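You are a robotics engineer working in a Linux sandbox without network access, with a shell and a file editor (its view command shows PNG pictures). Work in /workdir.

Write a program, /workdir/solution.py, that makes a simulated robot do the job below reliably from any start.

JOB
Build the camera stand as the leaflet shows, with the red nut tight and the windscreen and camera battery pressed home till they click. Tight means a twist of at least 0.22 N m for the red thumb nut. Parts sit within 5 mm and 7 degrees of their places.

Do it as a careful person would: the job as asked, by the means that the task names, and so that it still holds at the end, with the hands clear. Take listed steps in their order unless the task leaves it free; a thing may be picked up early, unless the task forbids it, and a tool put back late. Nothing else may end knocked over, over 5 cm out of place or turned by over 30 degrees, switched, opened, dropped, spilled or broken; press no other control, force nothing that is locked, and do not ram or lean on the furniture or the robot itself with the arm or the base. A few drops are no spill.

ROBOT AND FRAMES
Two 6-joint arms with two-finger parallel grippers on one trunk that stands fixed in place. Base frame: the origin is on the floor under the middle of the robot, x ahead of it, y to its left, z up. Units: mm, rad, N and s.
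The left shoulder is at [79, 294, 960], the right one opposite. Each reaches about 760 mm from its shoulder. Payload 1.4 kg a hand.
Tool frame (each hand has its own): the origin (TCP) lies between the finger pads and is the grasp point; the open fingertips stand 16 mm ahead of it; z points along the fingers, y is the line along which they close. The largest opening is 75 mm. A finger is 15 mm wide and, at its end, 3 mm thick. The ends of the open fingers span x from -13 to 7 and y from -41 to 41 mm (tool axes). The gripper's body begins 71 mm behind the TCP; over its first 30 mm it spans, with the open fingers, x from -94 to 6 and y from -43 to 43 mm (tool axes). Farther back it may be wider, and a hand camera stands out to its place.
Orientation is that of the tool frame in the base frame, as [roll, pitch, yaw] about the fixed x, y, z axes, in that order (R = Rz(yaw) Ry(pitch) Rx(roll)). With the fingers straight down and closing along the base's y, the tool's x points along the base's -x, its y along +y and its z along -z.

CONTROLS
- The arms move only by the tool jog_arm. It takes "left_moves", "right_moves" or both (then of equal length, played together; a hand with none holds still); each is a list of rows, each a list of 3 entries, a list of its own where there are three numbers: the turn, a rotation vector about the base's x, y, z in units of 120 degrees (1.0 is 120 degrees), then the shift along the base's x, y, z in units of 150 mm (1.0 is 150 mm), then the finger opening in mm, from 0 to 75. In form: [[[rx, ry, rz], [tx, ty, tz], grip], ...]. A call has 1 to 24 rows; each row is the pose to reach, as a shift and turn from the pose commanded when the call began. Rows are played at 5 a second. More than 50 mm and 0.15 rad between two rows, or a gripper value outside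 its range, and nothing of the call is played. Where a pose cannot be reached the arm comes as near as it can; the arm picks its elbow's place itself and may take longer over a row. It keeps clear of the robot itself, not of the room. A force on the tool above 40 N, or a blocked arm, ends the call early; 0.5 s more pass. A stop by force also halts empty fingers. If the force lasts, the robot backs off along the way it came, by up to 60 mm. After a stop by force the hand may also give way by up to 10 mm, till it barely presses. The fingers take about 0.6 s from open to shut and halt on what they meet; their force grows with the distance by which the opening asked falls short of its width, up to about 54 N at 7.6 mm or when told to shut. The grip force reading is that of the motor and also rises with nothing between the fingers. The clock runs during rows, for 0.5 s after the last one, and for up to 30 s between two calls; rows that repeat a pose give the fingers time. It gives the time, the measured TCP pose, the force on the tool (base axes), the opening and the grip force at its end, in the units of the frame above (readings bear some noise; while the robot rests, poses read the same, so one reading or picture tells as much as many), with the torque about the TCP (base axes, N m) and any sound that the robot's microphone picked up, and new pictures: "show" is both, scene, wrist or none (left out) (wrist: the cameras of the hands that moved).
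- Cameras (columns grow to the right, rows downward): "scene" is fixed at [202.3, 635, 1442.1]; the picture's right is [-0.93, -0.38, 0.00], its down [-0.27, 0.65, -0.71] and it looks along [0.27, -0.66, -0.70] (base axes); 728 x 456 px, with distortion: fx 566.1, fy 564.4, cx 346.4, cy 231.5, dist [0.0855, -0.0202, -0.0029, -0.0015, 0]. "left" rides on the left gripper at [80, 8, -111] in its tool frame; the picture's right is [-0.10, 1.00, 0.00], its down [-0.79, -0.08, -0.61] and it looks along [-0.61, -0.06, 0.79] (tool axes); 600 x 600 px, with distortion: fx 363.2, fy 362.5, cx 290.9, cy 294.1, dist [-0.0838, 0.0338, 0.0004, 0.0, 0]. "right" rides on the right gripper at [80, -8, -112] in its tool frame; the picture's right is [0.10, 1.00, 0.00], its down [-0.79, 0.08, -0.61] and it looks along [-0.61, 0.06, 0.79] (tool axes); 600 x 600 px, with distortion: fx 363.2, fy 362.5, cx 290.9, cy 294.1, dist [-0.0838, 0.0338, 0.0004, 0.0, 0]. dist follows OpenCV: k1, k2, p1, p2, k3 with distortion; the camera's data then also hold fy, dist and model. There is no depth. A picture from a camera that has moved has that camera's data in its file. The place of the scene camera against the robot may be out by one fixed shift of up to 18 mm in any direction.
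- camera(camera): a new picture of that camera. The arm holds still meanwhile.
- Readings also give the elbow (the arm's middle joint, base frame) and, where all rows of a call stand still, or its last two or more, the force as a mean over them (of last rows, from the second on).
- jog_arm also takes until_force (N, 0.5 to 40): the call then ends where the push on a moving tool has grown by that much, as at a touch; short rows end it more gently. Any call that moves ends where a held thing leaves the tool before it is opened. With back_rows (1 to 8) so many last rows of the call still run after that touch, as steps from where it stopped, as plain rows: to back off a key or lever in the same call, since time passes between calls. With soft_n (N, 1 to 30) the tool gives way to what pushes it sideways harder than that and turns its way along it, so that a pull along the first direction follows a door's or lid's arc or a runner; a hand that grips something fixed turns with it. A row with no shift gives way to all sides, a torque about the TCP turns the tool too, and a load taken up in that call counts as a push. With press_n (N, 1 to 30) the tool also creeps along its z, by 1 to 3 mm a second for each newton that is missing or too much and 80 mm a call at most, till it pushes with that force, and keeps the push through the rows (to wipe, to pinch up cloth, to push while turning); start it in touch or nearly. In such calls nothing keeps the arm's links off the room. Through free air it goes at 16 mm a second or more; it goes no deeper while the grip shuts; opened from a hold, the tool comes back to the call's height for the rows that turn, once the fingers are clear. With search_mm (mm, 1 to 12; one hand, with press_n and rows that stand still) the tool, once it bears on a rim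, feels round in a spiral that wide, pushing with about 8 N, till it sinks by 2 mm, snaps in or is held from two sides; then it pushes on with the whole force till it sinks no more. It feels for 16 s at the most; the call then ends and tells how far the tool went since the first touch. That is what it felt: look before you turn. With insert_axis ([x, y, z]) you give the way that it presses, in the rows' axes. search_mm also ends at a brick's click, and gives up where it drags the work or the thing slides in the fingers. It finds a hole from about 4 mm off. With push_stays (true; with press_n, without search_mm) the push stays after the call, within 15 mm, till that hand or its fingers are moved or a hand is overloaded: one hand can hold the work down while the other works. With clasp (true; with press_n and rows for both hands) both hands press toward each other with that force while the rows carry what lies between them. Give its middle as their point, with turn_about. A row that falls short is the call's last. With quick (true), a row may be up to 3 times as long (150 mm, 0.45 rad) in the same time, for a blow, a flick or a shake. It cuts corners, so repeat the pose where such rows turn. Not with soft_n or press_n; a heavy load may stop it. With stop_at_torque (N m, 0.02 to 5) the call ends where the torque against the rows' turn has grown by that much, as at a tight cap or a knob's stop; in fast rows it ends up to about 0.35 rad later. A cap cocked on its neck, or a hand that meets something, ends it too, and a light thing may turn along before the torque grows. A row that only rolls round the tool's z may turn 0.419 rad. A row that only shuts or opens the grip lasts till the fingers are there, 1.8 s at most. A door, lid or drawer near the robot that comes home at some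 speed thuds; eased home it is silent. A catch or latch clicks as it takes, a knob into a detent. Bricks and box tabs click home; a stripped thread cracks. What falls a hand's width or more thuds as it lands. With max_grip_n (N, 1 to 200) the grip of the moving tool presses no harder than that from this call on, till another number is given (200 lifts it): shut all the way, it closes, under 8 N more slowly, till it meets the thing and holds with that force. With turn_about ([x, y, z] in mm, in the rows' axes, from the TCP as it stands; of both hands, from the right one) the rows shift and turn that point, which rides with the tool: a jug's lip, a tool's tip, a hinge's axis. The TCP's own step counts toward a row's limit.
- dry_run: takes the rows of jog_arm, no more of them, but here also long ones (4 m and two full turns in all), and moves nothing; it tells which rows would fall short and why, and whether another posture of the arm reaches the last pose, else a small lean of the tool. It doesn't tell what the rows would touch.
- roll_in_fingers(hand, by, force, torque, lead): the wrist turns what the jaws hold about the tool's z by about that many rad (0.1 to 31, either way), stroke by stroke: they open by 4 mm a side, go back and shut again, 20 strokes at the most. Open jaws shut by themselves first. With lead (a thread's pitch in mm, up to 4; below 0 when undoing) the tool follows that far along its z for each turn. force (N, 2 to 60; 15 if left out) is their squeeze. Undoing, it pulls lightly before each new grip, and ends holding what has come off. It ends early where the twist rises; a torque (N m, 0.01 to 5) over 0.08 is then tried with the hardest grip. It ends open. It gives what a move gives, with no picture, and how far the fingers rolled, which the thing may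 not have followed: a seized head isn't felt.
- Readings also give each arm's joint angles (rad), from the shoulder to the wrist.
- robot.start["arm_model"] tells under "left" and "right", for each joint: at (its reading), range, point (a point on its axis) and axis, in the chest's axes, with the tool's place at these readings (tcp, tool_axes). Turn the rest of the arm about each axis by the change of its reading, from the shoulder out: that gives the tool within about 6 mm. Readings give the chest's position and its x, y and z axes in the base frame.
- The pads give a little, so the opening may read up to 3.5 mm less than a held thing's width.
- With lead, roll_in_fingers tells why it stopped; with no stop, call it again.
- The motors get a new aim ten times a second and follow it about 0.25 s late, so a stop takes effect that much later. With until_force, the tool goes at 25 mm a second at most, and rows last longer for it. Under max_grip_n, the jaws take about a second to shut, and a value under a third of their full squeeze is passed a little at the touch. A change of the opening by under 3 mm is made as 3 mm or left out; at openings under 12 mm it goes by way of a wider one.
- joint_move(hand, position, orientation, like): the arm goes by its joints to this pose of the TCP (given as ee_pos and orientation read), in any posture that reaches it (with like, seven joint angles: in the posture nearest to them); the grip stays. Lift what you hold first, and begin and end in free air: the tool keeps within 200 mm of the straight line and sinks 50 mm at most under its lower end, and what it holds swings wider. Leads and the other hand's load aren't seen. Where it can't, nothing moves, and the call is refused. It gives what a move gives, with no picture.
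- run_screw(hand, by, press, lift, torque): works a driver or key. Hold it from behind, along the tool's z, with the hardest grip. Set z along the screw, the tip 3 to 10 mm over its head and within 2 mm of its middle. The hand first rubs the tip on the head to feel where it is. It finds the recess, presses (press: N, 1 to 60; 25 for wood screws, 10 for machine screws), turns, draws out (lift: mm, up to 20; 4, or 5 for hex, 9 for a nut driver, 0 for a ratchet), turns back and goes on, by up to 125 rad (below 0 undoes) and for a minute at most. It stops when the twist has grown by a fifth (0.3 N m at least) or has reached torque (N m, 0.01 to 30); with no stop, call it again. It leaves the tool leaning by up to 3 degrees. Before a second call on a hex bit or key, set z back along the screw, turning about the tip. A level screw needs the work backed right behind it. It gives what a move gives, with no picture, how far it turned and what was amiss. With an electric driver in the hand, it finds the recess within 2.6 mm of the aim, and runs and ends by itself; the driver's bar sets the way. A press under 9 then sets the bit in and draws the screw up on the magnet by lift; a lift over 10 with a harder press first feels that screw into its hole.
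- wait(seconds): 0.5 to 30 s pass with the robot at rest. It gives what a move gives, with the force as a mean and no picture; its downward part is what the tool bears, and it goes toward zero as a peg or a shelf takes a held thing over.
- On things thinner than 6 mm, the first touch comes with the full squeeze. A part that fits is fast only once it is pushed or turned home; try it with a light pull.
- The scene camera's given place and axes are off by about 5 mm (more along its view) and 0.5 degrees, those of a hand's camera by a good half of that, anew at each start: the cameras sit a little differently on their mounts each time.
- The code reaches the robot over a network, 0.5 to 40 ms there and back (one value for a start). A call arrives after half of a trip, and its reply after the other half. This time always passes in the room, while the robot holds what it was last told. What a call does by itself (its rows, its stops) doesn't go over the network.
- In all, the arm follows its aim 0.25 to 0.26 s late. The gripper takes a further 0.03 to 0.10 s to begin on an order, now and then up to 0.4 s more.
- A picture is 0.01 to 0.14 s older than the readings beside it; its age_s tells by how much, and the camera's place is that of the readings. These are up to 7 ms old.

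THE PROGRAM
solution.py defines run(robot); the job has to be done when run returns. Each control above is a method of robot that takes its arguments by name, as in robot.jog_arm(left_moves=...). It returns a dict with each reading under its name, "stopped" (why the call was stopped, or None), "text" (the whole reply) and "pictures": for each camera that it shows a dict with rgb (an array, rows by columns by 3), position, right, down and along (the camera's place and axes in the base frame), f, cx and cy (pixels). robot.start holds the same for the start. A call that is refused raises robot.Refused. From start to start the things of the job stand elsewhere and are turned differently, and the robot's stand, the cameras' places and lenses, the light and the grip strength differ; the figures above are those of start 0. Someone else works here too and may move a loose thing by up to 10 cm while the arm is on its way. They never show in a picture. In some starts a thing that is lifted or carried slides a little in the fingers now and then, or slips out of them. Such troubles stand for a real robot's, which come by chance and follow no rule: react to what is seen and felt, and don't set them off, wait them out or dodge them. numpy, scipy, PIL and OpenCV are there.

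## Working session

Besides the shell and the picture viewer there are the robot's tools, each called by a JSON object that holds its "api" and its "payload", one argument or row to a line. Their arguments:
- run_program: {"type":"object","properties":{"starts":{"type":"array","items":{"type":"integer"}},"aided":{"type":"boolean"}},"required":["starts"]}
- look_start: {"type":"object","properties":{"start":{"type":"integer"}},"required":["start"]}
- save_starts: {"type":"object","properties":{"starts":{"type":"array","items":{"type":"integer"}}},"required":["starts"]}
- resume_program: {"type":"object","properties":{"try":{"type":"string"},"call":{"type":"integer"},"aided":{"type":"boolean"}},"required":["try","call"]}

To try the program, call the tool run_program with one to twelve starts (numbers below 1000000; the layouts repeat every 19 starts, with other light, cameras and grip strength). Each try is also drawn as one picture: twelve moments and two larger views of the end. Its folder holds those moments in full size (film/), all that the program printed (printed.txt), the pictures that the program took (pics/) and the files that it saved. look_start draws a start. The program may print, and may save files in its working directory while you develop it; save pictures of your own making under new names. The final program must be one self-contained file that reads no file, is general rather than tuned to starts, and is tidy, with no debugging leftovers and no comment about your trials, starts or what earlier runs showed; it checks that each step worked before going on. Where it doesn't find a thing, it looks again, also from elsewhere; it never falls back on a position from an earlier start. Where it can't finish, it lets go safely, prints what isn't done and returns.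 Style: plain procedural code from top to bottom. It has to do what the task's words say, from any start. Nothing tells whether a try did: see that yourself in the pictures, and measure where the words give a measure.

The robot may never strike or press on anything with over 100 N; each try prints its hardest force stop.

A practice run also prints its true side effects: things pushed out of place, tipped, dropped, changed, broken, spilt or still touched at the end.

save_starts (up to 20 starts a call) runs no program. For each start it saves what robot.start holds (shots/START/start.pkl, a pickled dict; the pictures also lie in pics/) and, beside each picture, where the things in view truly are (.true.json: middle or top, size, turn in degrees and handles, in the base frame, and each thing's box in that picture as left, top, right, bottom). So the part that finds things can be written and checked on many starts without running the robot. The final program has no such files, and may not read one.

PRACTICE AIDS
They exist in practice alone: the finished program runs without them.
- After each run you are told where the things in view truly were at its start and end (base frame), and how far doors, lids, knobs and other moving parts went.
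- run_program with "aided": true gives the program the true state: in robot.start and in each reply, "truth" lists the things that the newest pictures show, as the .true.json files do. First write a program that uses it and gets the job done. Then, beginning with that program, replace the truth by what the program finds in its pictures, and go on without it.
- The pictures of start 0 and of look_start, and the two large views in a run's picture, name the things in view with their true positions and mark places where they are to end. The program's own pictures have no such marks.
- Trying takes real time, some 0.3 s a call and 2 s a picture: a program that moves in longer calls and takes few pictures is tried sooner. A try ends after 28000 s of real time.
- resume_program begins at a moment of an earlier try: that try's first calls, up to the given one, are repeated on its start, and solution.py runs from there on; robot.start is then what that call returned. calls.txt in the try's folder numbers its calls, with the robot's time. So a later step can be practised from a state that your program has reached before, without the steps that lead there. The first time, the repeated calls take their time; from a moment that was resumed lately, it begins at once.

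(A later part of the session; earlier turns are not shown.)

```bash
cd /workdir && cat src/j_handling.py
```

```text
# ---------------------------------------------------------------- picking up, passing on and setting down

# Spreads: by about how many mm and degrees a part may differ from where it is thought to be.
IN_HAND, SLID, SWUNG = (4, 0.5, 4, 1.5, 8, 1.5), (8, 1, 8, 3, 18, 3), (6, 1, 6, 3, 12, 3)
OFFERED = (3, 3, 3, 2, 2, 2)
SEATED, SETTLING, STANDING = (0.4, 0.4, 1.5, 0.7, 0.7, 1.5), (1.5, 1.5, 6, 2.5, 3.5, 2.5), (0.4, 0.4, 1, 1, 1, 3)
COARSE, FINE = (10, 8, 6, 4, 3, 2, 1.5, 1, 1), (5, 4, 3, 2, 1.5, 1, 1, 0.8, 0.8)


def squashed(S, axis, ratio):
    """A soft shape pressed flatter along an axis."""
    A, S = np.eye(3) + (ratio - 1) * np.outer(axis, axis), copy(S)
    planes = np.c_[S.planes[:, :3] @ inv(A), S.planes[:, 3]]
    S.planes = planes / np.linalg.norm(planes[:, :3], axis=1, keepdims=True)
    S.P, S.tangent, S.N1, S.N2 = S.P @ A, unit(S.tangent @ A), unit(S.N1 @ inv(A)), unit(S.N2 @ inv(A))
    return S


def shape_now(job, b):
    hand = job.hands.get(b.hand)
    return squashed(b.shape, b.pose[1, :3], (hand.width + 0.5) / hand.held_width) if hand and b.shape.give else b.shape


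def swung(pose):
    """The poses in the tool frame that a held part can come to by swinging between the fingertips."""
    return [frame(8 * Z) @ spin(Y, angle) @ frame(-8 * Z) @ pose for angle in range(15, 360, 15)]


def best_start(views, b, others, hints):
    """Puts a body where its edges fit best, of its own pose, the hints and poses within about twice its spread."""
    steps = np.random.default_rng(0).normal(size=(15, 6)) * np.r_[b.spread[:3], np.radians(b.spread[3:])] * 1.8
    best = None
    for k, pose in enumerate([b.pose, *hints, *[nudge(b.pivot, step) @ inv(b.pivot) @ b.pose for step in steps]]):
        trial = body(b.shape, pose, b.hand, b.spread, b.pivot)
        settle([copy(V) for V in views], [trial], COARSE, others)
        trial.score = trial.met - 0.5 * trial.seen - 8 * (k > len(hints))
        best = trial if best is None or trial.score > best.score else best
        if best.share > 0.72 and k >= len(hints):
            break
    b.pose = best.pose


def observe(job, hands, spreads):
    """Looks with these hands' cameras and fits the named things, each within its spread, and the hands together."""
    views = [look(job, hand) for hand in hands]
    own = [V.hand for V in views]
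    bodies = {}
    for name, spread in spreads.items():
        b = job.things[name]
        pose = place_of(job, b)
        bodies[name] = (body(shape_now(job, b), b.pose, b.hand, spread, np.eye(4)) if b.hand in own else
                        body(shape_now(job, b), pose, None, spread, pose if spread in (SEATED, SETTLING) else None))
    others = [body(KIT, np.eye(4)), *things_as_seen(job, views, spreads)]
    for name, b in bodies.items():
        hints = ([nearest_turn(b.shape, seat_of(job, name), b.pose)] if b.spread == SETTLING else
                 swung(b.pose) if b.spread == SWUNG else [])
        best_start(views, b, others + [o for o in bodies.values() if o is not b], hints)
    settle(views, list(bodies.values()), FINE, others)
    for name, b in bodies.items():
        b.hidden = b.seen <= 25
        b.good = b.share > 0.55 and not b.hidden
    if all(b.good or b.hidden for b in bodies.values()):
        for hand, V in zip(hands, views):
            learn(hand, V)
    for name, b in bodies.items():
        old = job.things[name]
        if b.good:
            pose = nearest_turn(b.shape, b.pose, old.pose if b.hand == old.hand else place_of(job, old))
            pose = grounded(b.shape, pose) if b.spread == RESTING else pose
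            old.pose = pose if b.hand == old.hand else inv(tool_pose(job.hands[old.hand])) @ pose
    return views, bodies


def take(job, hand, name, grasp, width, slant=np.eye(4), excess=3):
    """Shuts the fingers on a part that lies about or that the other hand holds."""
    b = job.things[name]
    giver, known, planned = job.hands.get(b.hand), b.pose, place_of(job, b) @ grasp @ slant
    travel(job, hand, backed(planned, APPROACH), opened(width))
    spread = OFFERED if giver else RESTING if lift_for(job, name) == FREE_LIFT else STANDING
    if not observe(job, [hand], {name: spread})[1][name].good or not giver and offset(b.shape, b.pose, known)[0] > 8:
        if giver:
            observe(job, [hand, giver], {name: SWUNG})
        raise Trouble(f"the {name} is not where it was")
    pose = place_of(job, b) @ grasp @ slant
    if leeway(postures_for(hand, pose))[0] < 0.03:
        pose = frame(pose[:3, 3], planned[:3, :3])
    glide(job, hand, backed(pose, 20), hold=2)
    glide(job, hand, pose, 5, hold=2)
    miss = size(apart(tool_pose(hand), pose))[0]
    if miss > 6:
        raise Trouble(f"the {hand.name} hand met something on its way to the {name}")
    if miss > 1.5 or slant[:3, 3].any():
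        glide(job, hand, raised(pose, -2.5 * slant[:3, 3].any()), 5)
    tire_of(b.shape, grasp)
    set_grip(job, hand, 0, max_grip_n=b.shape.squeeze if width > 6 else 200)
    if not max(width - 4 - b.shape.give, 1) < hand.width < width + excess:
        raise Trouble(f"the {hand.name} hand did not get hold of the {name}")
    b.pose, b.hand = inv(grasp @ frame(slant[:3, 3])), hand.name
    hand.load, hand.held_width = name, width
    if giver:
        back_off(job, giver)


def back_off(job, hand):
    """Opens the fingers a little and draws them back."""
    hand.load = None
    set_grip(job, hand, opened(hand.held_width, 9), max_grip_n=200)
    withdraw(job, hand, backed(tool_pose(hand), APPROACH), 8)


def let_go(job, hand):
    b = job.things[hand.load]
    b.pose, b.hand = place_of(job, b), None
    back_off(job, hand)


def check_hold(job, hand):
    """Finds how the part lies in the fingers."""
    if not any(observe(job, [hand], {hand.load: spread})[1][hand.load].good for spread in (IN_HAND, SLID)):
        observe(job, [hand], {hand.load: SWUNG})
        raise Trouble(f"the {hand.load} does not show in the {hand.name} hand")


def weigh_rivals(job, name, views):
    """Lets these views speak for or against each of the ways in which a part might lie."""
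    b, S, others = job.things[name], PARTS[name], things_as_seen(job, [], (name,))
    masks = [unexplained(V, S.colour, others) for V in views]
    fits = [rate(S, pose, views, masks, others) for _, pose in b.rivals]
    gains = [40 * hollow_match(views[0], S, fit.pose, others) if S.hollow else fit.score for fit in fits]
    b.rivals = [(score + gain, pose) for (score, pose), gain in zip(b.rivals, gains)]
    b.rivals.sort(key=lambda rival: -rival[0])
    b.pose = b.rivals[0][1]
    return any(plausible(fit) for fit in fits)


def make_sure(job, name):
    """Looks at a part from close by till it is clear which way round it lies."""
    b, S, taken = job.things[name], PARTS[name], []
    while len(b.rivals) > 1 and b.rivals[1][0] > 0.96 * b.rivals[0][0] - 45 and len(taken) < 4:
        faces = np.array([pose[:3, :3] @ S.telltale for _, pose in b.rivals[:2]]).T
        V = look_at(job, carry(b.pose, S.skin[::40]), (170, 210, 260), lambda back: 4 * (
            1 - (back @ faces).max(1)) + sum(2 * (back @ old > 0.9) for old in taken), (name,))
        taken.append(unit(lens_pose(V)[:3, 3] - carry(b.pose, S.middle)))
        if not weigh_rivals(job, name, [V]):
            raise Trouble(f"the {name} is not where it was")
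    b.rivals = []


def put_aside(job, hand):
    """Lays the held part down on a free spot: on one of its sides if the hand can do that, else as it hangs."""
    name, b = hand.load, job.things[hand.load]
    S, hanging = b.shape, frame(R=place_of(job, b)[:3, :3])
    hanging = frame(-carry(hanging, S.middle) * [1, 1, 0] - carry(hanging, S.corners)[:, 2].min() * Z) @ hanging
    poses = [pose @ T for pose in resting_poses(job, name, S.rests[:max(S.firm, 1)], 6) for T in S.turns]
    poses += resting_poses(job, name, [hanging], 6)
    tools = np.reshape([raised(pose, height) @ inv(b.pose) for height in (3, 10, 25) for pose in poses], (-1, 4, 4))
    widths, solids = np.full(len(tools), hand.held_width), obstacles(job, hand, (), False)
    for k in np.flatnonzero(tool_costs(hand, tools, widths, 60, None, 10) < np.inf):
        if tool_costs(hand, tools[[k]], widths[[k]], 60, solids, 10)[0] < np.inf:
            park(job, job.hands[OTHER[hand.name]])
            travel(job, hand, raised(tools[k], 60))
            glide(job, hand, raised(tools[k], -2), 4, may_stop=True, until_force=15)
            return let_go(job, hand)
    raise Trouble(f"there is no place to lay the {name} down")


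def fetch(job, name):
    """Takes a part out of a tight spot and lays it down where there is more room."""
    hand, grasp, width = choose_pinch(job, name)
    park(job, job.hands[OTHER[hand.name]])
    take(job, hand, name, grasp, width, excess=12)
    glide(job, hand, raised(tool_pose(hand), FREE_LIFT), 6)
    put_aside(job, hand)
    hunt(job, name)


def pick_up(job, name):
    """Lifts a part with the grasp that leads best to its seat, or else fetches it out to where that can be done."""
    make_sure(job, name)
    pick, lift = choose_pick(job, name), lift_for(job, name)
    if pick is None:
        return fetch(job, name)
    hand, grasp, width, slant = pick
    park(job, job.hands[OTHER[hand.name]])
    take(job, hand, name, grasp, width, slant)
    glide(job, hand, raised(tool_pose(hand), lift), 6)
    check_hold(job, hand)


def present_grasp(job, name):
    b = job.things[name]
    return grasp_list([inv(b.pose)], [job.hands[b.hand].held_width], [0], MADE)


def set_down(job, hand, pose):
    b = job.things[hand.load]
    travel(job, hand, raised(pose, 25) @ inv(b.pose))
    check_hold(job, hand)
    glide(job, hand, raised(pose, 8) @ inv(b.pose), hold=2)
    glide(job, hand, raised(pose, -1) @ inv(b.pose), 3)
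    let_go(job, hand)
    b.pose = pose


def hand_over(job, giver, grasp, width, meeting):
    name, taker = giver.load, job.hands[OTHER[giver.name]]
    park(job, taker)
    travel(job, giver, meeting @ inv(job.things[name].pose))
    check_hold(job, giver)
    take(job, taker, name, grasp, width)
    park(job, giver)
    check_hold(job, taker)


def meeting_is_free(job, name, grasp, meeting):
    """Whether both arms have room at a meeting."""
    b = job.things[name]
    giver, taker = job.hands[b.hand], job.hands[OTHER[b.hand]]
    given, taken = (np.concatenate([postures_for(hand, backed(T, length)) for length in (0, APPROACH)])
                    for hand, T in ((giver, meeting @ inv(b.pose)), (taker, meeting @ grasp)))
    return (clearance(giver, given, obstacles(job, giver, (name,), False), WIDEST, load_skin(job, giver)).min() > 20
            and clearance(taker, taken, obstacles(job, taker, (name,), False), WIDEST).min() > 20
            and clearance(taker, taken, arm_solids(giver, given[0])[1:], WIDEST).min() > 25
            and clearance(giver, given, arm_solids(taker, taken[0])[1:], WIDEST).min() > 25)


def regrasp(job, name):
    """Sets the held part down or passes it to the other hand, whichever brings it nearer to its seat."""
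    S, hand = PARTS[name], job.hands[job.things[name].hand]
    grasps, held, lying_about = grasps_of(S), present_grasp(job, name), resting_poses(job, name, S.rests[:S.firm])
    values = {side: costs for side, (costs, _) in seating_costs(job, name, grasps).items()}
    solids = {side: obstacles(job, job.hands[side], (name,), False) for side in HANDS}
    for _ in range(3):
        downs = []
        for pose in lying_about:
            (cost,), (turned,) = access(hand, S, held, pose, FREE_LIFT, solids[hand.name], 10)
            if cost < np.inf:
                onward = min((access(job.hands[side], S, grasps, pose, FREE_LIFT, solids[side])[0]
                              + grasps.costs + values[side]).min() for side in HANDS)
                downs.append((cost + REGRASP + onward, pose @ turned))
        cost, pose = min(downs, key=lambda down: down[0], default=(np.inf, None))
        ways = handovers(job, S, hand, held, [0], grasps, values[OTHER[hand.name]])
        for passing, _, grasp, width, meeting in ways[:300]:
            if passing + 0.5 < cost and meeting_is_free(job, name, grasp, meeting):
                return hand_over(job, hand, grasp, width, meeting)
        if cost < np.inf:
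            return set_down(job, hand, pose)
        values = with_regrasp(job, name, grasps, values, {side: grasps.costs for side in HANDS})
    put_aside(job, hand)
    hunt(job, name)
```

```bash
cd /workdir && cat src/b_models.py src/d_vision.py
```

```text
# ---------------------------------------------------------------- the gripper

def finger(side):
    """A finger of the shut gripper: its tip, its middle and its root."""
    cuts = [rect(x0, x1, side * y0, side * y1, z) for z, x0, x1, y0, y1 in (
        (15.7, -6.3, 5.6, 0.2, 2.9), (-11.6, -29.1, 6.1, 0.6, 7.5), (-50.3, -48.6, 6.4, 4.4, 23.2))]
    return [prism(cuts[1], cuts[0]), prism(cuts[2], cuts[1]), box(-94, 7, side * 2, side * 28, -71, -52)]


def moved(pieces, T):
    return [prism(carry(T, p["low"]), carry(T, p["high"])) for p in pieces]


def limb(a, b, radius):
    z = unit(b - a)
    x = unit(np.cross(z, [0.3, 0.5, 0.8]))
    return moved([drum(radius, -radius / 2, np.linalg.norm(b - a) + radius / 2, sides=8)],
                 frame(a, np.c_[x, np.cross(z, x), z]))[0]


FINGERS = {side: finger(side) for side in (1, -1)}
PALM = [box(-94, 7, -48, 48, -104, -62), drum(42, -166, -104, (-44, 0), 10), box(0, 75, -14, 14, -140, -120),
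        *moved([block(17, 24, -27, 3)], frame((80, 0, -111)) @ spin(Y, -37.7))]
FINGER_SKIN = {side: np.vstack([skin(f[:1], 5), skin(f[1:2], 10), skin(f[2:], 20)]) for side, f in FINGERS.items()}
PALM_SKIN = skin(PALM, 22)
WIDEST = 75.0


@cache
def gripper(opening, bare=False):
    """The gripper; bare, it is as much of it as its own camera can see."""
    return solid(PALM[:1 if bare else None] + [
        p for side, f in FINGERS.items() for p in moved(f, frame(side * opening / 2 * Y))])


OUTERMOST = gripper(0).corners


def gripper_skin(opening):
    return np.vstack([PALM_SKIN] + [points + side * opening / 2 * Y for side, points in FINGER_SKIN.items()])


# ---------------------------------------------------------------- the kit and what stands round it

def painted(piece, colour, step=1.5):
    return dict(piece, colour=colour, step=step)


def socket(half, bore, z0, z1, at):
    return [painted(block(half, half, z0, z1, at), "dark"),
            mouth(square(bore + 2, bore + 2, z1, at), square(bore, bore, z1 - 2, at))]


PLATE_TOP, TABLE_TOP = 7.0, -5.0
LAMP_SOCKET, POST_SOCKET, MIC_SOCKET = (62.3, 76.1), (62.3, 0), (62.3, -76.2)
BOARD, PLATE, GREEN = (-160, 180, -310, 310), (-85, 85, -105, 105), (-78.2, 34.7, -92.4, 92.4)
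KIT = shape([
    painted(mark(rect(*GREEN, PLATE_TOP), Z), "green", 3),
    painted(box(*BOARD, TABLE_TOP, 0), None, 8),
    painted(box(*PLATE, 0, PLATE_TOP), "dark", 4),
    *socket(8.8, 4.2, PLATE_TOP, 33.3, LAMP_SOCKET),
    *socket(16.8, 10.3, PLATE_TOP, 43.3, POST_SOCKET),
    painted(drum(12.95, PLATE_TOP, 33.4, MIC_SOCKET), "dark"),
    mouth(ring(10.2, 20, 33.4, MIC_SOCKET), ring(8.1, 20, 31.3, MIC_SOCKET)),
    painted(block(17.8, 17.8, 0, 25.5, (105, 175)), "dark", 2.5),
    painted(block(11.9, 11.9, 0, 25.6, (105, -180)), "dark", 2.5),
    painted(drum(13.9, 0, 25, (120, -270)), "dark", 2.5),
    painted(block(7.9, 31.9, 0, 15.8, (30, -255)), "dark", 2.5),
    painted(block(19, 19, 0, 22.6, (-90, -165)), "dark", 2.5),
    painted(block(9.5, 16.5, 0, 10, (-90, -250)), "dark", 2.5)])
FIXTURES = [solid([p]) for p in KIT.pieces[3:] if "planes" in p]
LEAFLET = solid([prism(rect(193, 420, -260, 260, TABLE_TOP), rect(385, 420, -260, 260, 268))])
TRAY_AREA = (185, 400, 225, 530)
TRAY = solid([box(*TRAY_AREA, TABLE_TOP, 45)])


def within(area, points, grow=0.0):
    x, y = points[..., 0], points[..., 1]
    return (x > area[0] - grow) & (x < area[1] + grow) & (y > area[2] - grow) & (y < area[3] + grow)


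def level_grid(area, step, height):
    return np.stack(np.meshgrid(np.arange(area[0], area[1], step), np.arange(area[2], area[3], step), float(height)),
                    -1)[:, :, 0]


def ground(points, grow=0.0):
    """Height of the plate, the board or the table under the points."""
    return np.where(within(PLATE, points, grow), PLATE_TOP, np.where(within(BOARD, points, grow), 0, TABLE_TOP))


# ---------------------------------------------------------------- the parts, each as it stands in the stand

def lamp_pieces():
    head = [box(-4.7, 11, -30.8, 30.8, 64.5, 103.7), box(-12, -4.7, -30.8, 30.8, 64.5, 67)]
    for s in (1, -1):
        head += [box(-12, -4.7, s * 27.7, s * 30.8, 67, 104), box(-12, -8.8, s * 24, s * 27.7, 67, 104)]
    return [painted(p, "dark") for p in head] + [
        painted(block(4, 4, 0, 64.5), "silver"), painted(mark(upright(-4.7, 26.5, 68.7, 101), -X), "light")]


def arm_pieces():
    pieces = [box(-54, 16, -16, 16, 0, 14.6), block(26, 26, 0, 14.6, (-80, 0))]
    for a, b in ((1, 1), (1, -1), (-1, 1), (-1, -1)):
        pieces += [box(-80 + a * 20.7, -80 + a * 23.2, b * 13.5, b * 23.2, 14.6, 20.8),
                   box(-80 + a * 13.5, -80 + a * 20.7, b * 20.7, b * 23.2, 14.6, 20.8)]
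    holes = [mark(outline, normal) for z, normal in ((14.6, Z), (0, -Z))
             for outline in (square(6.1, 6.1, z), ring(13.4, 24, z, (-80, 0)))]
    return [painted(p, "blue") for p in pieces] + holes


def part(pieces, colour, turns, rests, grips, **more):
    """A part looks the same after each of its turns, and can lie with any of its rests' sides down.

    Its ways are the turns with which it would go into its seat, rightly or wrongly.
    A grip is a point between the fingertips, the axis along which they close, the width there and a cost.
    """
    S = shape(pieces)
    S.colour, S.turns, S.grips, S.skin = colour, turns, grips, skin(pieces, 4)
    S.rests = [lying(S, down) for down in rests]
    core = solid([p for p in pieces if p.get("colour") == colour])
    S.core, sides = core.middle, np.ptp(core.corners, axis=0)
    S.twins = [frame(S.core, R) @ frame(-S.core) for R in Rotation.create_group("O").as_matrix()
               if np.abs(np.abs(R @ sides) / sides - 1).max() < 0.15]
    vars(S).update(round=len(turns) > 8, firm=len(rests), holder=None, telltale=-X, squeeze=200, give=0, slack=0,
                   rim=more["depth"], push=8, clicks=False, hollow=False, ways=[], patch="light", play=(3.5, 5.5))
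    vars(S).update(more)
    return S


def lying(S, down):
    """The pose of a part that lies with this side down and its middle over the origin."""
    down = unit(np.asarray(down, float))
    T = frame(R=Rotation.align_vectors([-Z], [down])[0].as_matrix())
    return frame(-carry(T, S.middle) * [1, 1, 0] - carry(T, S.corners)[:, 2].min() * Z) @ T


def about_z(count):
    return [spin(Z, 360 * k / count) for k in range(count)]


def either_way_up(height):
    return [np.eye(4), frame(height * Z) @ spin(X, 180)]


def flat_turns(height):
    return [T @ way for way in either_way_up(height) for T in about_z(2)]


PARTS = {
    "lamp": part(
        lamp_pieces(), "dark", about_z(1), (-X, X, Y, -Y, Z),
        [((0, 0, 84), Y, 62, 0), ((0, 0, 94), Y, 62, 0.3), ((-0.5, 23, 84), X, 23, 1), ((-0.5, -23, 84), X, 23, 1),
         ((3.1, 0, 92), X, 15.7, 0.6), ((3, 19, 84), Z, 39.5, 0.8), ((3, -19, 84), Z, 39.5, 0.8),
         ((0, 0, 45), Y, 8, 0.6), ((0, 0, 45), X, 8, 0.6), ((0, 0, 22), Y, 8, 1.2), ((0, 0, 22), X, 8, 1.2)],
        holder=(105, -180, 0, 26), base="kit", seat=frame((*LAMP_SOCKET, PLATE_TOP)), depth=26.3, ways=about_z(2)),
    "diffuser": part(
        [painted(block(1.5, 27.5, 0, 51), "white")], "white", flat_turns(51),
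        [X, Y, Z] + [X + slope * axis for slope in (0.4, 1, 3) for axis in (Y, Z)],
        [((0, y, z), X, 3, 0.3 + abs(y) / 60) for y in (-17, 0, 17) for z in (42, 9)]
        + [((0, 0, z), Y, 55, 0.5) for z in (44, 25.5, 7)] + [((0, y, 25.5), Z, 51, 0.7) for y in (-18, 0, 18)],
        holder=(30, -255, 0, 16), base="lamp", seat=frame((-8.2, 0, 67)), depth=37, slack=12, squeeze=20, firm=0,
        play=(4, 8)),
    "microphone": part(
        [painted(drum(8, 0, 88), "silver"), painted(band(8, 73, 88), "dark"),
         painted(prism(ring(8, 20, 88), ring(6, 20, 90)), "silver")], "silver", about_z(24), (X, -Z),
        [((0, 0, z), Y, 16, cost) for z, cost in ((58, 0), (74, 0.3), (35, 0.3), (14, 0.8))],
        holder=(120, -270, 0, 25), base="kit", seat=frame((*MIC_SOCKET, PLATE_TOP)), depth=26.4, patch="dark", firm=1),
    "windscreen": part(
        [painted(drum(15, 0, 38, sides=24), "orange")], "orange", about_z(24), (X, -Z, Z),
        [((0, 0, 22), Y, 30, 0), ((0, 0, 30), Y, 30, 0.5), ((0, 0, 9), Y, 30, 0.8), ((-5, 0, 19), Z, 38, 1.2)],
        base="microphone", seat=frame((0, 0, 65)), depth=23, slack=2, squeeze=8, give=6, telltale=Z, clicks=True,
        hollow=True),
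    "post": part(
        [painted(block(10, 10, 0, 160.3), "silver"), painted(block(6, 6, 160.3, 173), "silver"),
         painted(drum(2.85, 173, 188, sides=12), "silver")], "silver", about_z(4), (X, -Z),
        [((0, 0, z), Y, 20, cost) for z, cost in ((95, 0), (120, 0.2), (145, 0.5), (70, 0.2), (35, 0.8))],
        holder=(105, 175, 0, 26), base="kit", seat=frame((*POST_SOCKET, PLATE_TOP)), depth=36.3, firm=1),
    "arm": part(
        arm_pieces(), "blue", about_z(1), (-Z, Z, (-0.1, 1, 0), (-0.1, -1, 0)),
        [((x, 0, 9), Y, 32, cost) for x, cost in ((-15, 0), (-33, 0.2), (3, 0.3))]
        + [((-80, 0, 9), Y, 52, 1.2), ((-25, 0, 7.3), Z, 14.6, 1)],
        base="post", seat=frame((0, 0, 160.3)), depth=28, rim=12.7, play=(7.5, 8), ways=either_way_up(14.6)),
    "nut": part(
        [painted(drum(16.6, 8, 22), "red"), painted(drum(8.8, 0, 8, sides=16), "dark")],
        "red", about_z(24), (-Z, Z, X),
        [((0, 0, 15), X, 33, 0), ((0, 0, 13), Z, 22, 1)],
        base="post", seat=frame((0, 0, 174.8)), depth=13.2, slack=5.5, play=(8.5, 8), ways=either_way_up(30)),
    "camera": part(
        [painted(block(20, 20, 22, 58), "dark"), painted(drum(12, 0, 22), "dark"),
         mouth(square(7.4, 14.4, 58), square(5.9, 12.9, 56.5)),
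         painted(mark(upright(-20, 16.3, 30.5, 54.2), -X), "light")],
        "dark", about_z(1), (-Z, Z, X, -X, Y, -Y),
        [((0, 0, 40), Y, 40, 0), ((0, 0, 40), X, 40, 0.1), ((0, 0, 48), Y, 40, 0.4), ((0, 0, 48), X, 40, 0.5),
         ((0, 0, 10), Y, 24, 1), ((0, 0, 10), X, 24, 1)],
        holder=(-90, -165, 2, 23), base="arm", seat=frame((-80, 0, -7.2)), depth=22, ways=about_z(4)),
    "battery": part(
        [painted(block(5.5, 12.5, 0, 33), "yellow")], "yellow", flat_turns(33), (X, Y, Z),
        [((x, 0, z), Y, 25, 0.2 * abs(x) / 4 + (z > 25) * 0.3) for x in (-4, 0, 4) for z in (22, 27)]
        + [((4, 0, 16.5), Z, 33, 0.6), ((0, 0, 24), X, 11, 0.2)],
        holder=(-90, -250, 0, 10), base="camera", seat=frame((0, 0, 39)), depth=19, slack=2, push=28, clicks=True),
}


# ---------------------------------------------------------------- pictures

def view(picture, hand):
    rgb = picture["rgb"].astype(np.float32)
    u, _, v = np.linalg.svd(np.c_[picture["right"], picture["down"], picture["along"]])
    return SimpleNamespace(
        hand=hand, given=frame(picture["position"], u @ v), rgb=cv2.GaussianBlur(rgb, (0, 0), 0.8),
        tone=cv2.GaussianBlur(16 * np.sqrt(rgb + 8), (0, 0), 0.6), dist=np.array(picture["dist"], float),
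        lens=np.array([[picture["f"], 0, picture["cx"]], [0, picture["fy"], picture["cy"]], [0, 0, 1]]),
        robot=[], maps={})


def project(V, points):
    """Pixels of points given in the camera's frame."""
    x, y = (points[..., k] / np.maximum(points[..., 2], 1) for k in (0, 1))
    r = np.minimum(x * x + y * y, 2.5)
    k1, k2, p1, p2 = V.dist[:4]
    scale = 1 + k1 * r + k2 * r * r
    return np.stack([V.lens[0, 0] * (x * scale + 2 * p1 * x * y + p2 * (r + 2 * x * x)) + V.lens[0, 2],
                     V.lens[1, 1] * (y * scale + p1 * (r + 2 * y * y) + 2 * p2 * x * y) + V.lens[1, 2]], -1)


def lens_pose(V):
    return V.tool @ V.mount


def pixels(V, points):
    return project(V, carry(inv(lens_pose(V)), points))


def on_level(V, places, height):
    """Where the rays through these pixels meet a level plane."""
    T = lens_pose(V)
    xy = cv2.undistortPoints(np.asarray(places, float).reshape(-1, 1, 2), V.lens, V.dist).reshape(-1, 2)
    rays = np.c_[xy, np.ones(len(xy))] @ T[:3, :3].T
    return T[:3, 3] + rays * ((height - T[2, 3]) / np.minimum(rays[:, 2], -1e-3))[:, None]


def sample(image, places):
    flat = places.reshape(-1, 2).astype(np.float32)
    padded = np.vstack([flat, np.zeros((1024 - len(flat) % 1024, 2), np.float32)]).reshape(-1, 1024, 2)
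    values = cv2.remap(image, padded, None, cv2.INTER_LINEAR, borderMode=cv2.BORDER_REPLICATE)
    return values.reshape((-1,) + image.shape[2:])[:len(flat)].reshape(places.shape[:-1] + image.shape[2:])


def in_sight(V, points, blockers):
    """Which points lie in the picture with none of the blockers, each a solid, a pose and a growth, in the way."""
    T = lens_pose(V)
    seen = carry(inv(T), points)
    places = project(V, seen)
    clear = (seen[:, 2] > 25) & (places > 3).all(1) & (places < np.array(V.rgb.shape[1::-1]) - 4).all(1)
    rays = unit(points - T[:3, 3])
    for S, pose, grow in blockers:
        middle = carry(pose, S.middle) - T[:3, 3]
        near = clear & (middle @ middle - np.maximum(rays @ middle, 0) ** 2 < (S.radius + grow + 1) ** 2)
        if near.any():
            back = inv(pose)
            clear[near] = ~hidden(S, carry(back, points[near]), carry(back, T[:3, 3]), grow)
    return clear


def edges_in_sight(V, S, pose, blockers):
    eye = carry(inv(pose), lens_pose(V)[:3, 3])
    toward = unit(eye - S.P)
    a, b = (toward * S.N1).sum(1), (toward * S.N2).sum(1)
    i = np.flatnonzero((((a > 0) != (b > 0)) & ~S.drawn) | (S.sharp & (a > 0.05) & (b > 0.05)))
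    lifted = S.P[i] + np.where(S.sunk[i, None], 7, 0) * toward[i]
    return i[in_sight(V, carry(pose, lifted), [(S, pose, -0.25)] + blockers)]


# ---------------------------------------------------------------- fitting edges

def body(S, pose, hand=None, spread=None, pivot=None):
    """A shape at a pose in the kit frame, or in a hand's tool frame.

    With a spread it may be fitted: by about so many mm and degrees along and about the pivot's axes.
    """
    return SimpleNamespace(shape=S, pose=pose, hand=hand, spread=spread, rivals=[],
                           pivot=frame(carry(pose, S.middle)) if pivot is None else pivot)


def find_edges(V, points, tangents, reach):
    """For model edge points in the camera's frame, the picture's strongest edges across them."""
    places = project(V, points)
    along = unit(project(V, points + 0.5 * tangents) - places)
    across = np.c_[-along[:, 1], along[:, 0]]
    steps = np.arange(-reach - 2, reach + 3.0)
    lines = places[:, None] + steps[:, None] * across[:, None]
    profile = sum(sample(V.tone, lines + k * along[:, None]) for k in (-1.5, 0, 1.5)) / 3
    slope = np.sqrt(((profile[:, 2:] - profile[:, :-2]) ** 2).mean(-1)) / 2
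    a, b, c = slope[:, :-2], slope[:, 1:-1], slope[:, 2:]
    offsets = steps[2:-2] + np.clip(0.5 * (a - c) / np.minimum(a - 2 * b + c, -1e-6), -0.5, 0.5)
    pull = np.stack([((project(V, points + 0.01 * e) - places) * across).sum(1) / 0.01 for e in np.eye(3)], 1)
    return offsets, np.where((b > a) & (b >= c) & (b > 1.5), np.minimum(b, 12), 0), pull


def settle(views, bodies, sigmas, others=(), start=np.zeros(6)):
    """Moves the views' hands and the free bodies till the bodies' edges lie on those in the pictures.

    Each body is told how many of its edge points were in sight, how many were met, and how far it went.
    """
    free = [b for b in bodies if b.spread is not None]
    slot = {id(item): slice(6 * k, 6 * k + 6) for k, item in enumerate(list(views) + free)}
    prior = block_diag(*[inv(V.doubt) for V in views],
                       *[np.diag(np.r_[b.spread[:3], np.radians(b.spread[3:])] ** -2.0) for b in free])
    x, first = np.zeros(len(prior)), {id(V): V.tool for V in views} | {id(b): b.pose for b in free}
    holder = {V.hand: V for V in views}
    x[:6], views[0].tool = start, nudge(views[0].tool, start)

    def parent(b):
        return holder[b.hand].tool if b.hand else np.eye(4)

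    for turn_number, sigma in enumerate(sigmas):
        if turn_number % 3 == 0:
            sights = [(V, b, edges_in_sight(V, b.shape, parent(b) @ b.pose, [
                (o.shape, parent(o) @ o.pose, 0.0 if o.shape is KIT else 0.7) for o in [*bodies, *others] if o is not b
            ] + [(o.shape, V.tool @ o.pose if o.hand else o.pose, 1.0) for o in V.robot]))
                for V in views for b in bodies]
        H, g = prior.copy(), -prior @ x
        for b in bodies:
            b.seen = b.met = 0
        for V, b, i in sights:
            if len(i) < 3:
                continue
            to_lens = inv(lens_pose(V)) @ parent(b)
            points = carry(to_lens @ b.pose, b.shape.P[i])
            offsets, peaks, pull = find_edges(V, points, b.shape.tangent[i] @ (to_lens @ b.pose)[:3, :3].T,
                                              int(2.5 * sigma) + 1)
            votes = peaks * np.exp(-offsets ** 2 / (2 * sigma ** 2))
            best = np.arange(len(i)), votes.argmax(1)
            weight = votes[best] / (votes.sum(1) + 1.5)
            b.seen += len(i)
            b.met += np.count_nonzero((np.abs(offsets[best]) < 1.2) & (weight > 0.25))
            J = np.zeros((len(i), len(x)))
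            for item, F, sign in ((V, inv(V.mount), -1), (holder.get(b.hand), to_lens, 1), (b, to_lens @ b.pivot, 1)):
                if id(item) in slot:
                    local = pull @ F[:3, :3]
                    J[:, slot[id(item)]] += sign * np.c_[local, np.cross(carry(inv(F), points), local)]
            weighted = J.T * (0.2 * weight / sigma ** 2)
            H, g = H + weighted @ J, g + weighted @ offsets[best]
        x = x + np.linalg.solve(H, g)
        for V in views:
            V.tool = nudge(first[id(V)], x[slot[id(V)]])
        for b in free:
            b.pose = nudge(b.pivot, x[slot[id(b)]]) @ inv(b.pivot) @ first[id(b)]
    doubt = inv(H)
    for item in [*views, *free]:
        item.went, item.left = x[slot[id(item)]], doubt[slot[id(item)], slot[id(item)]]
    for b in bodies:
        b.share = b.met / max(b.seen, 1)
```

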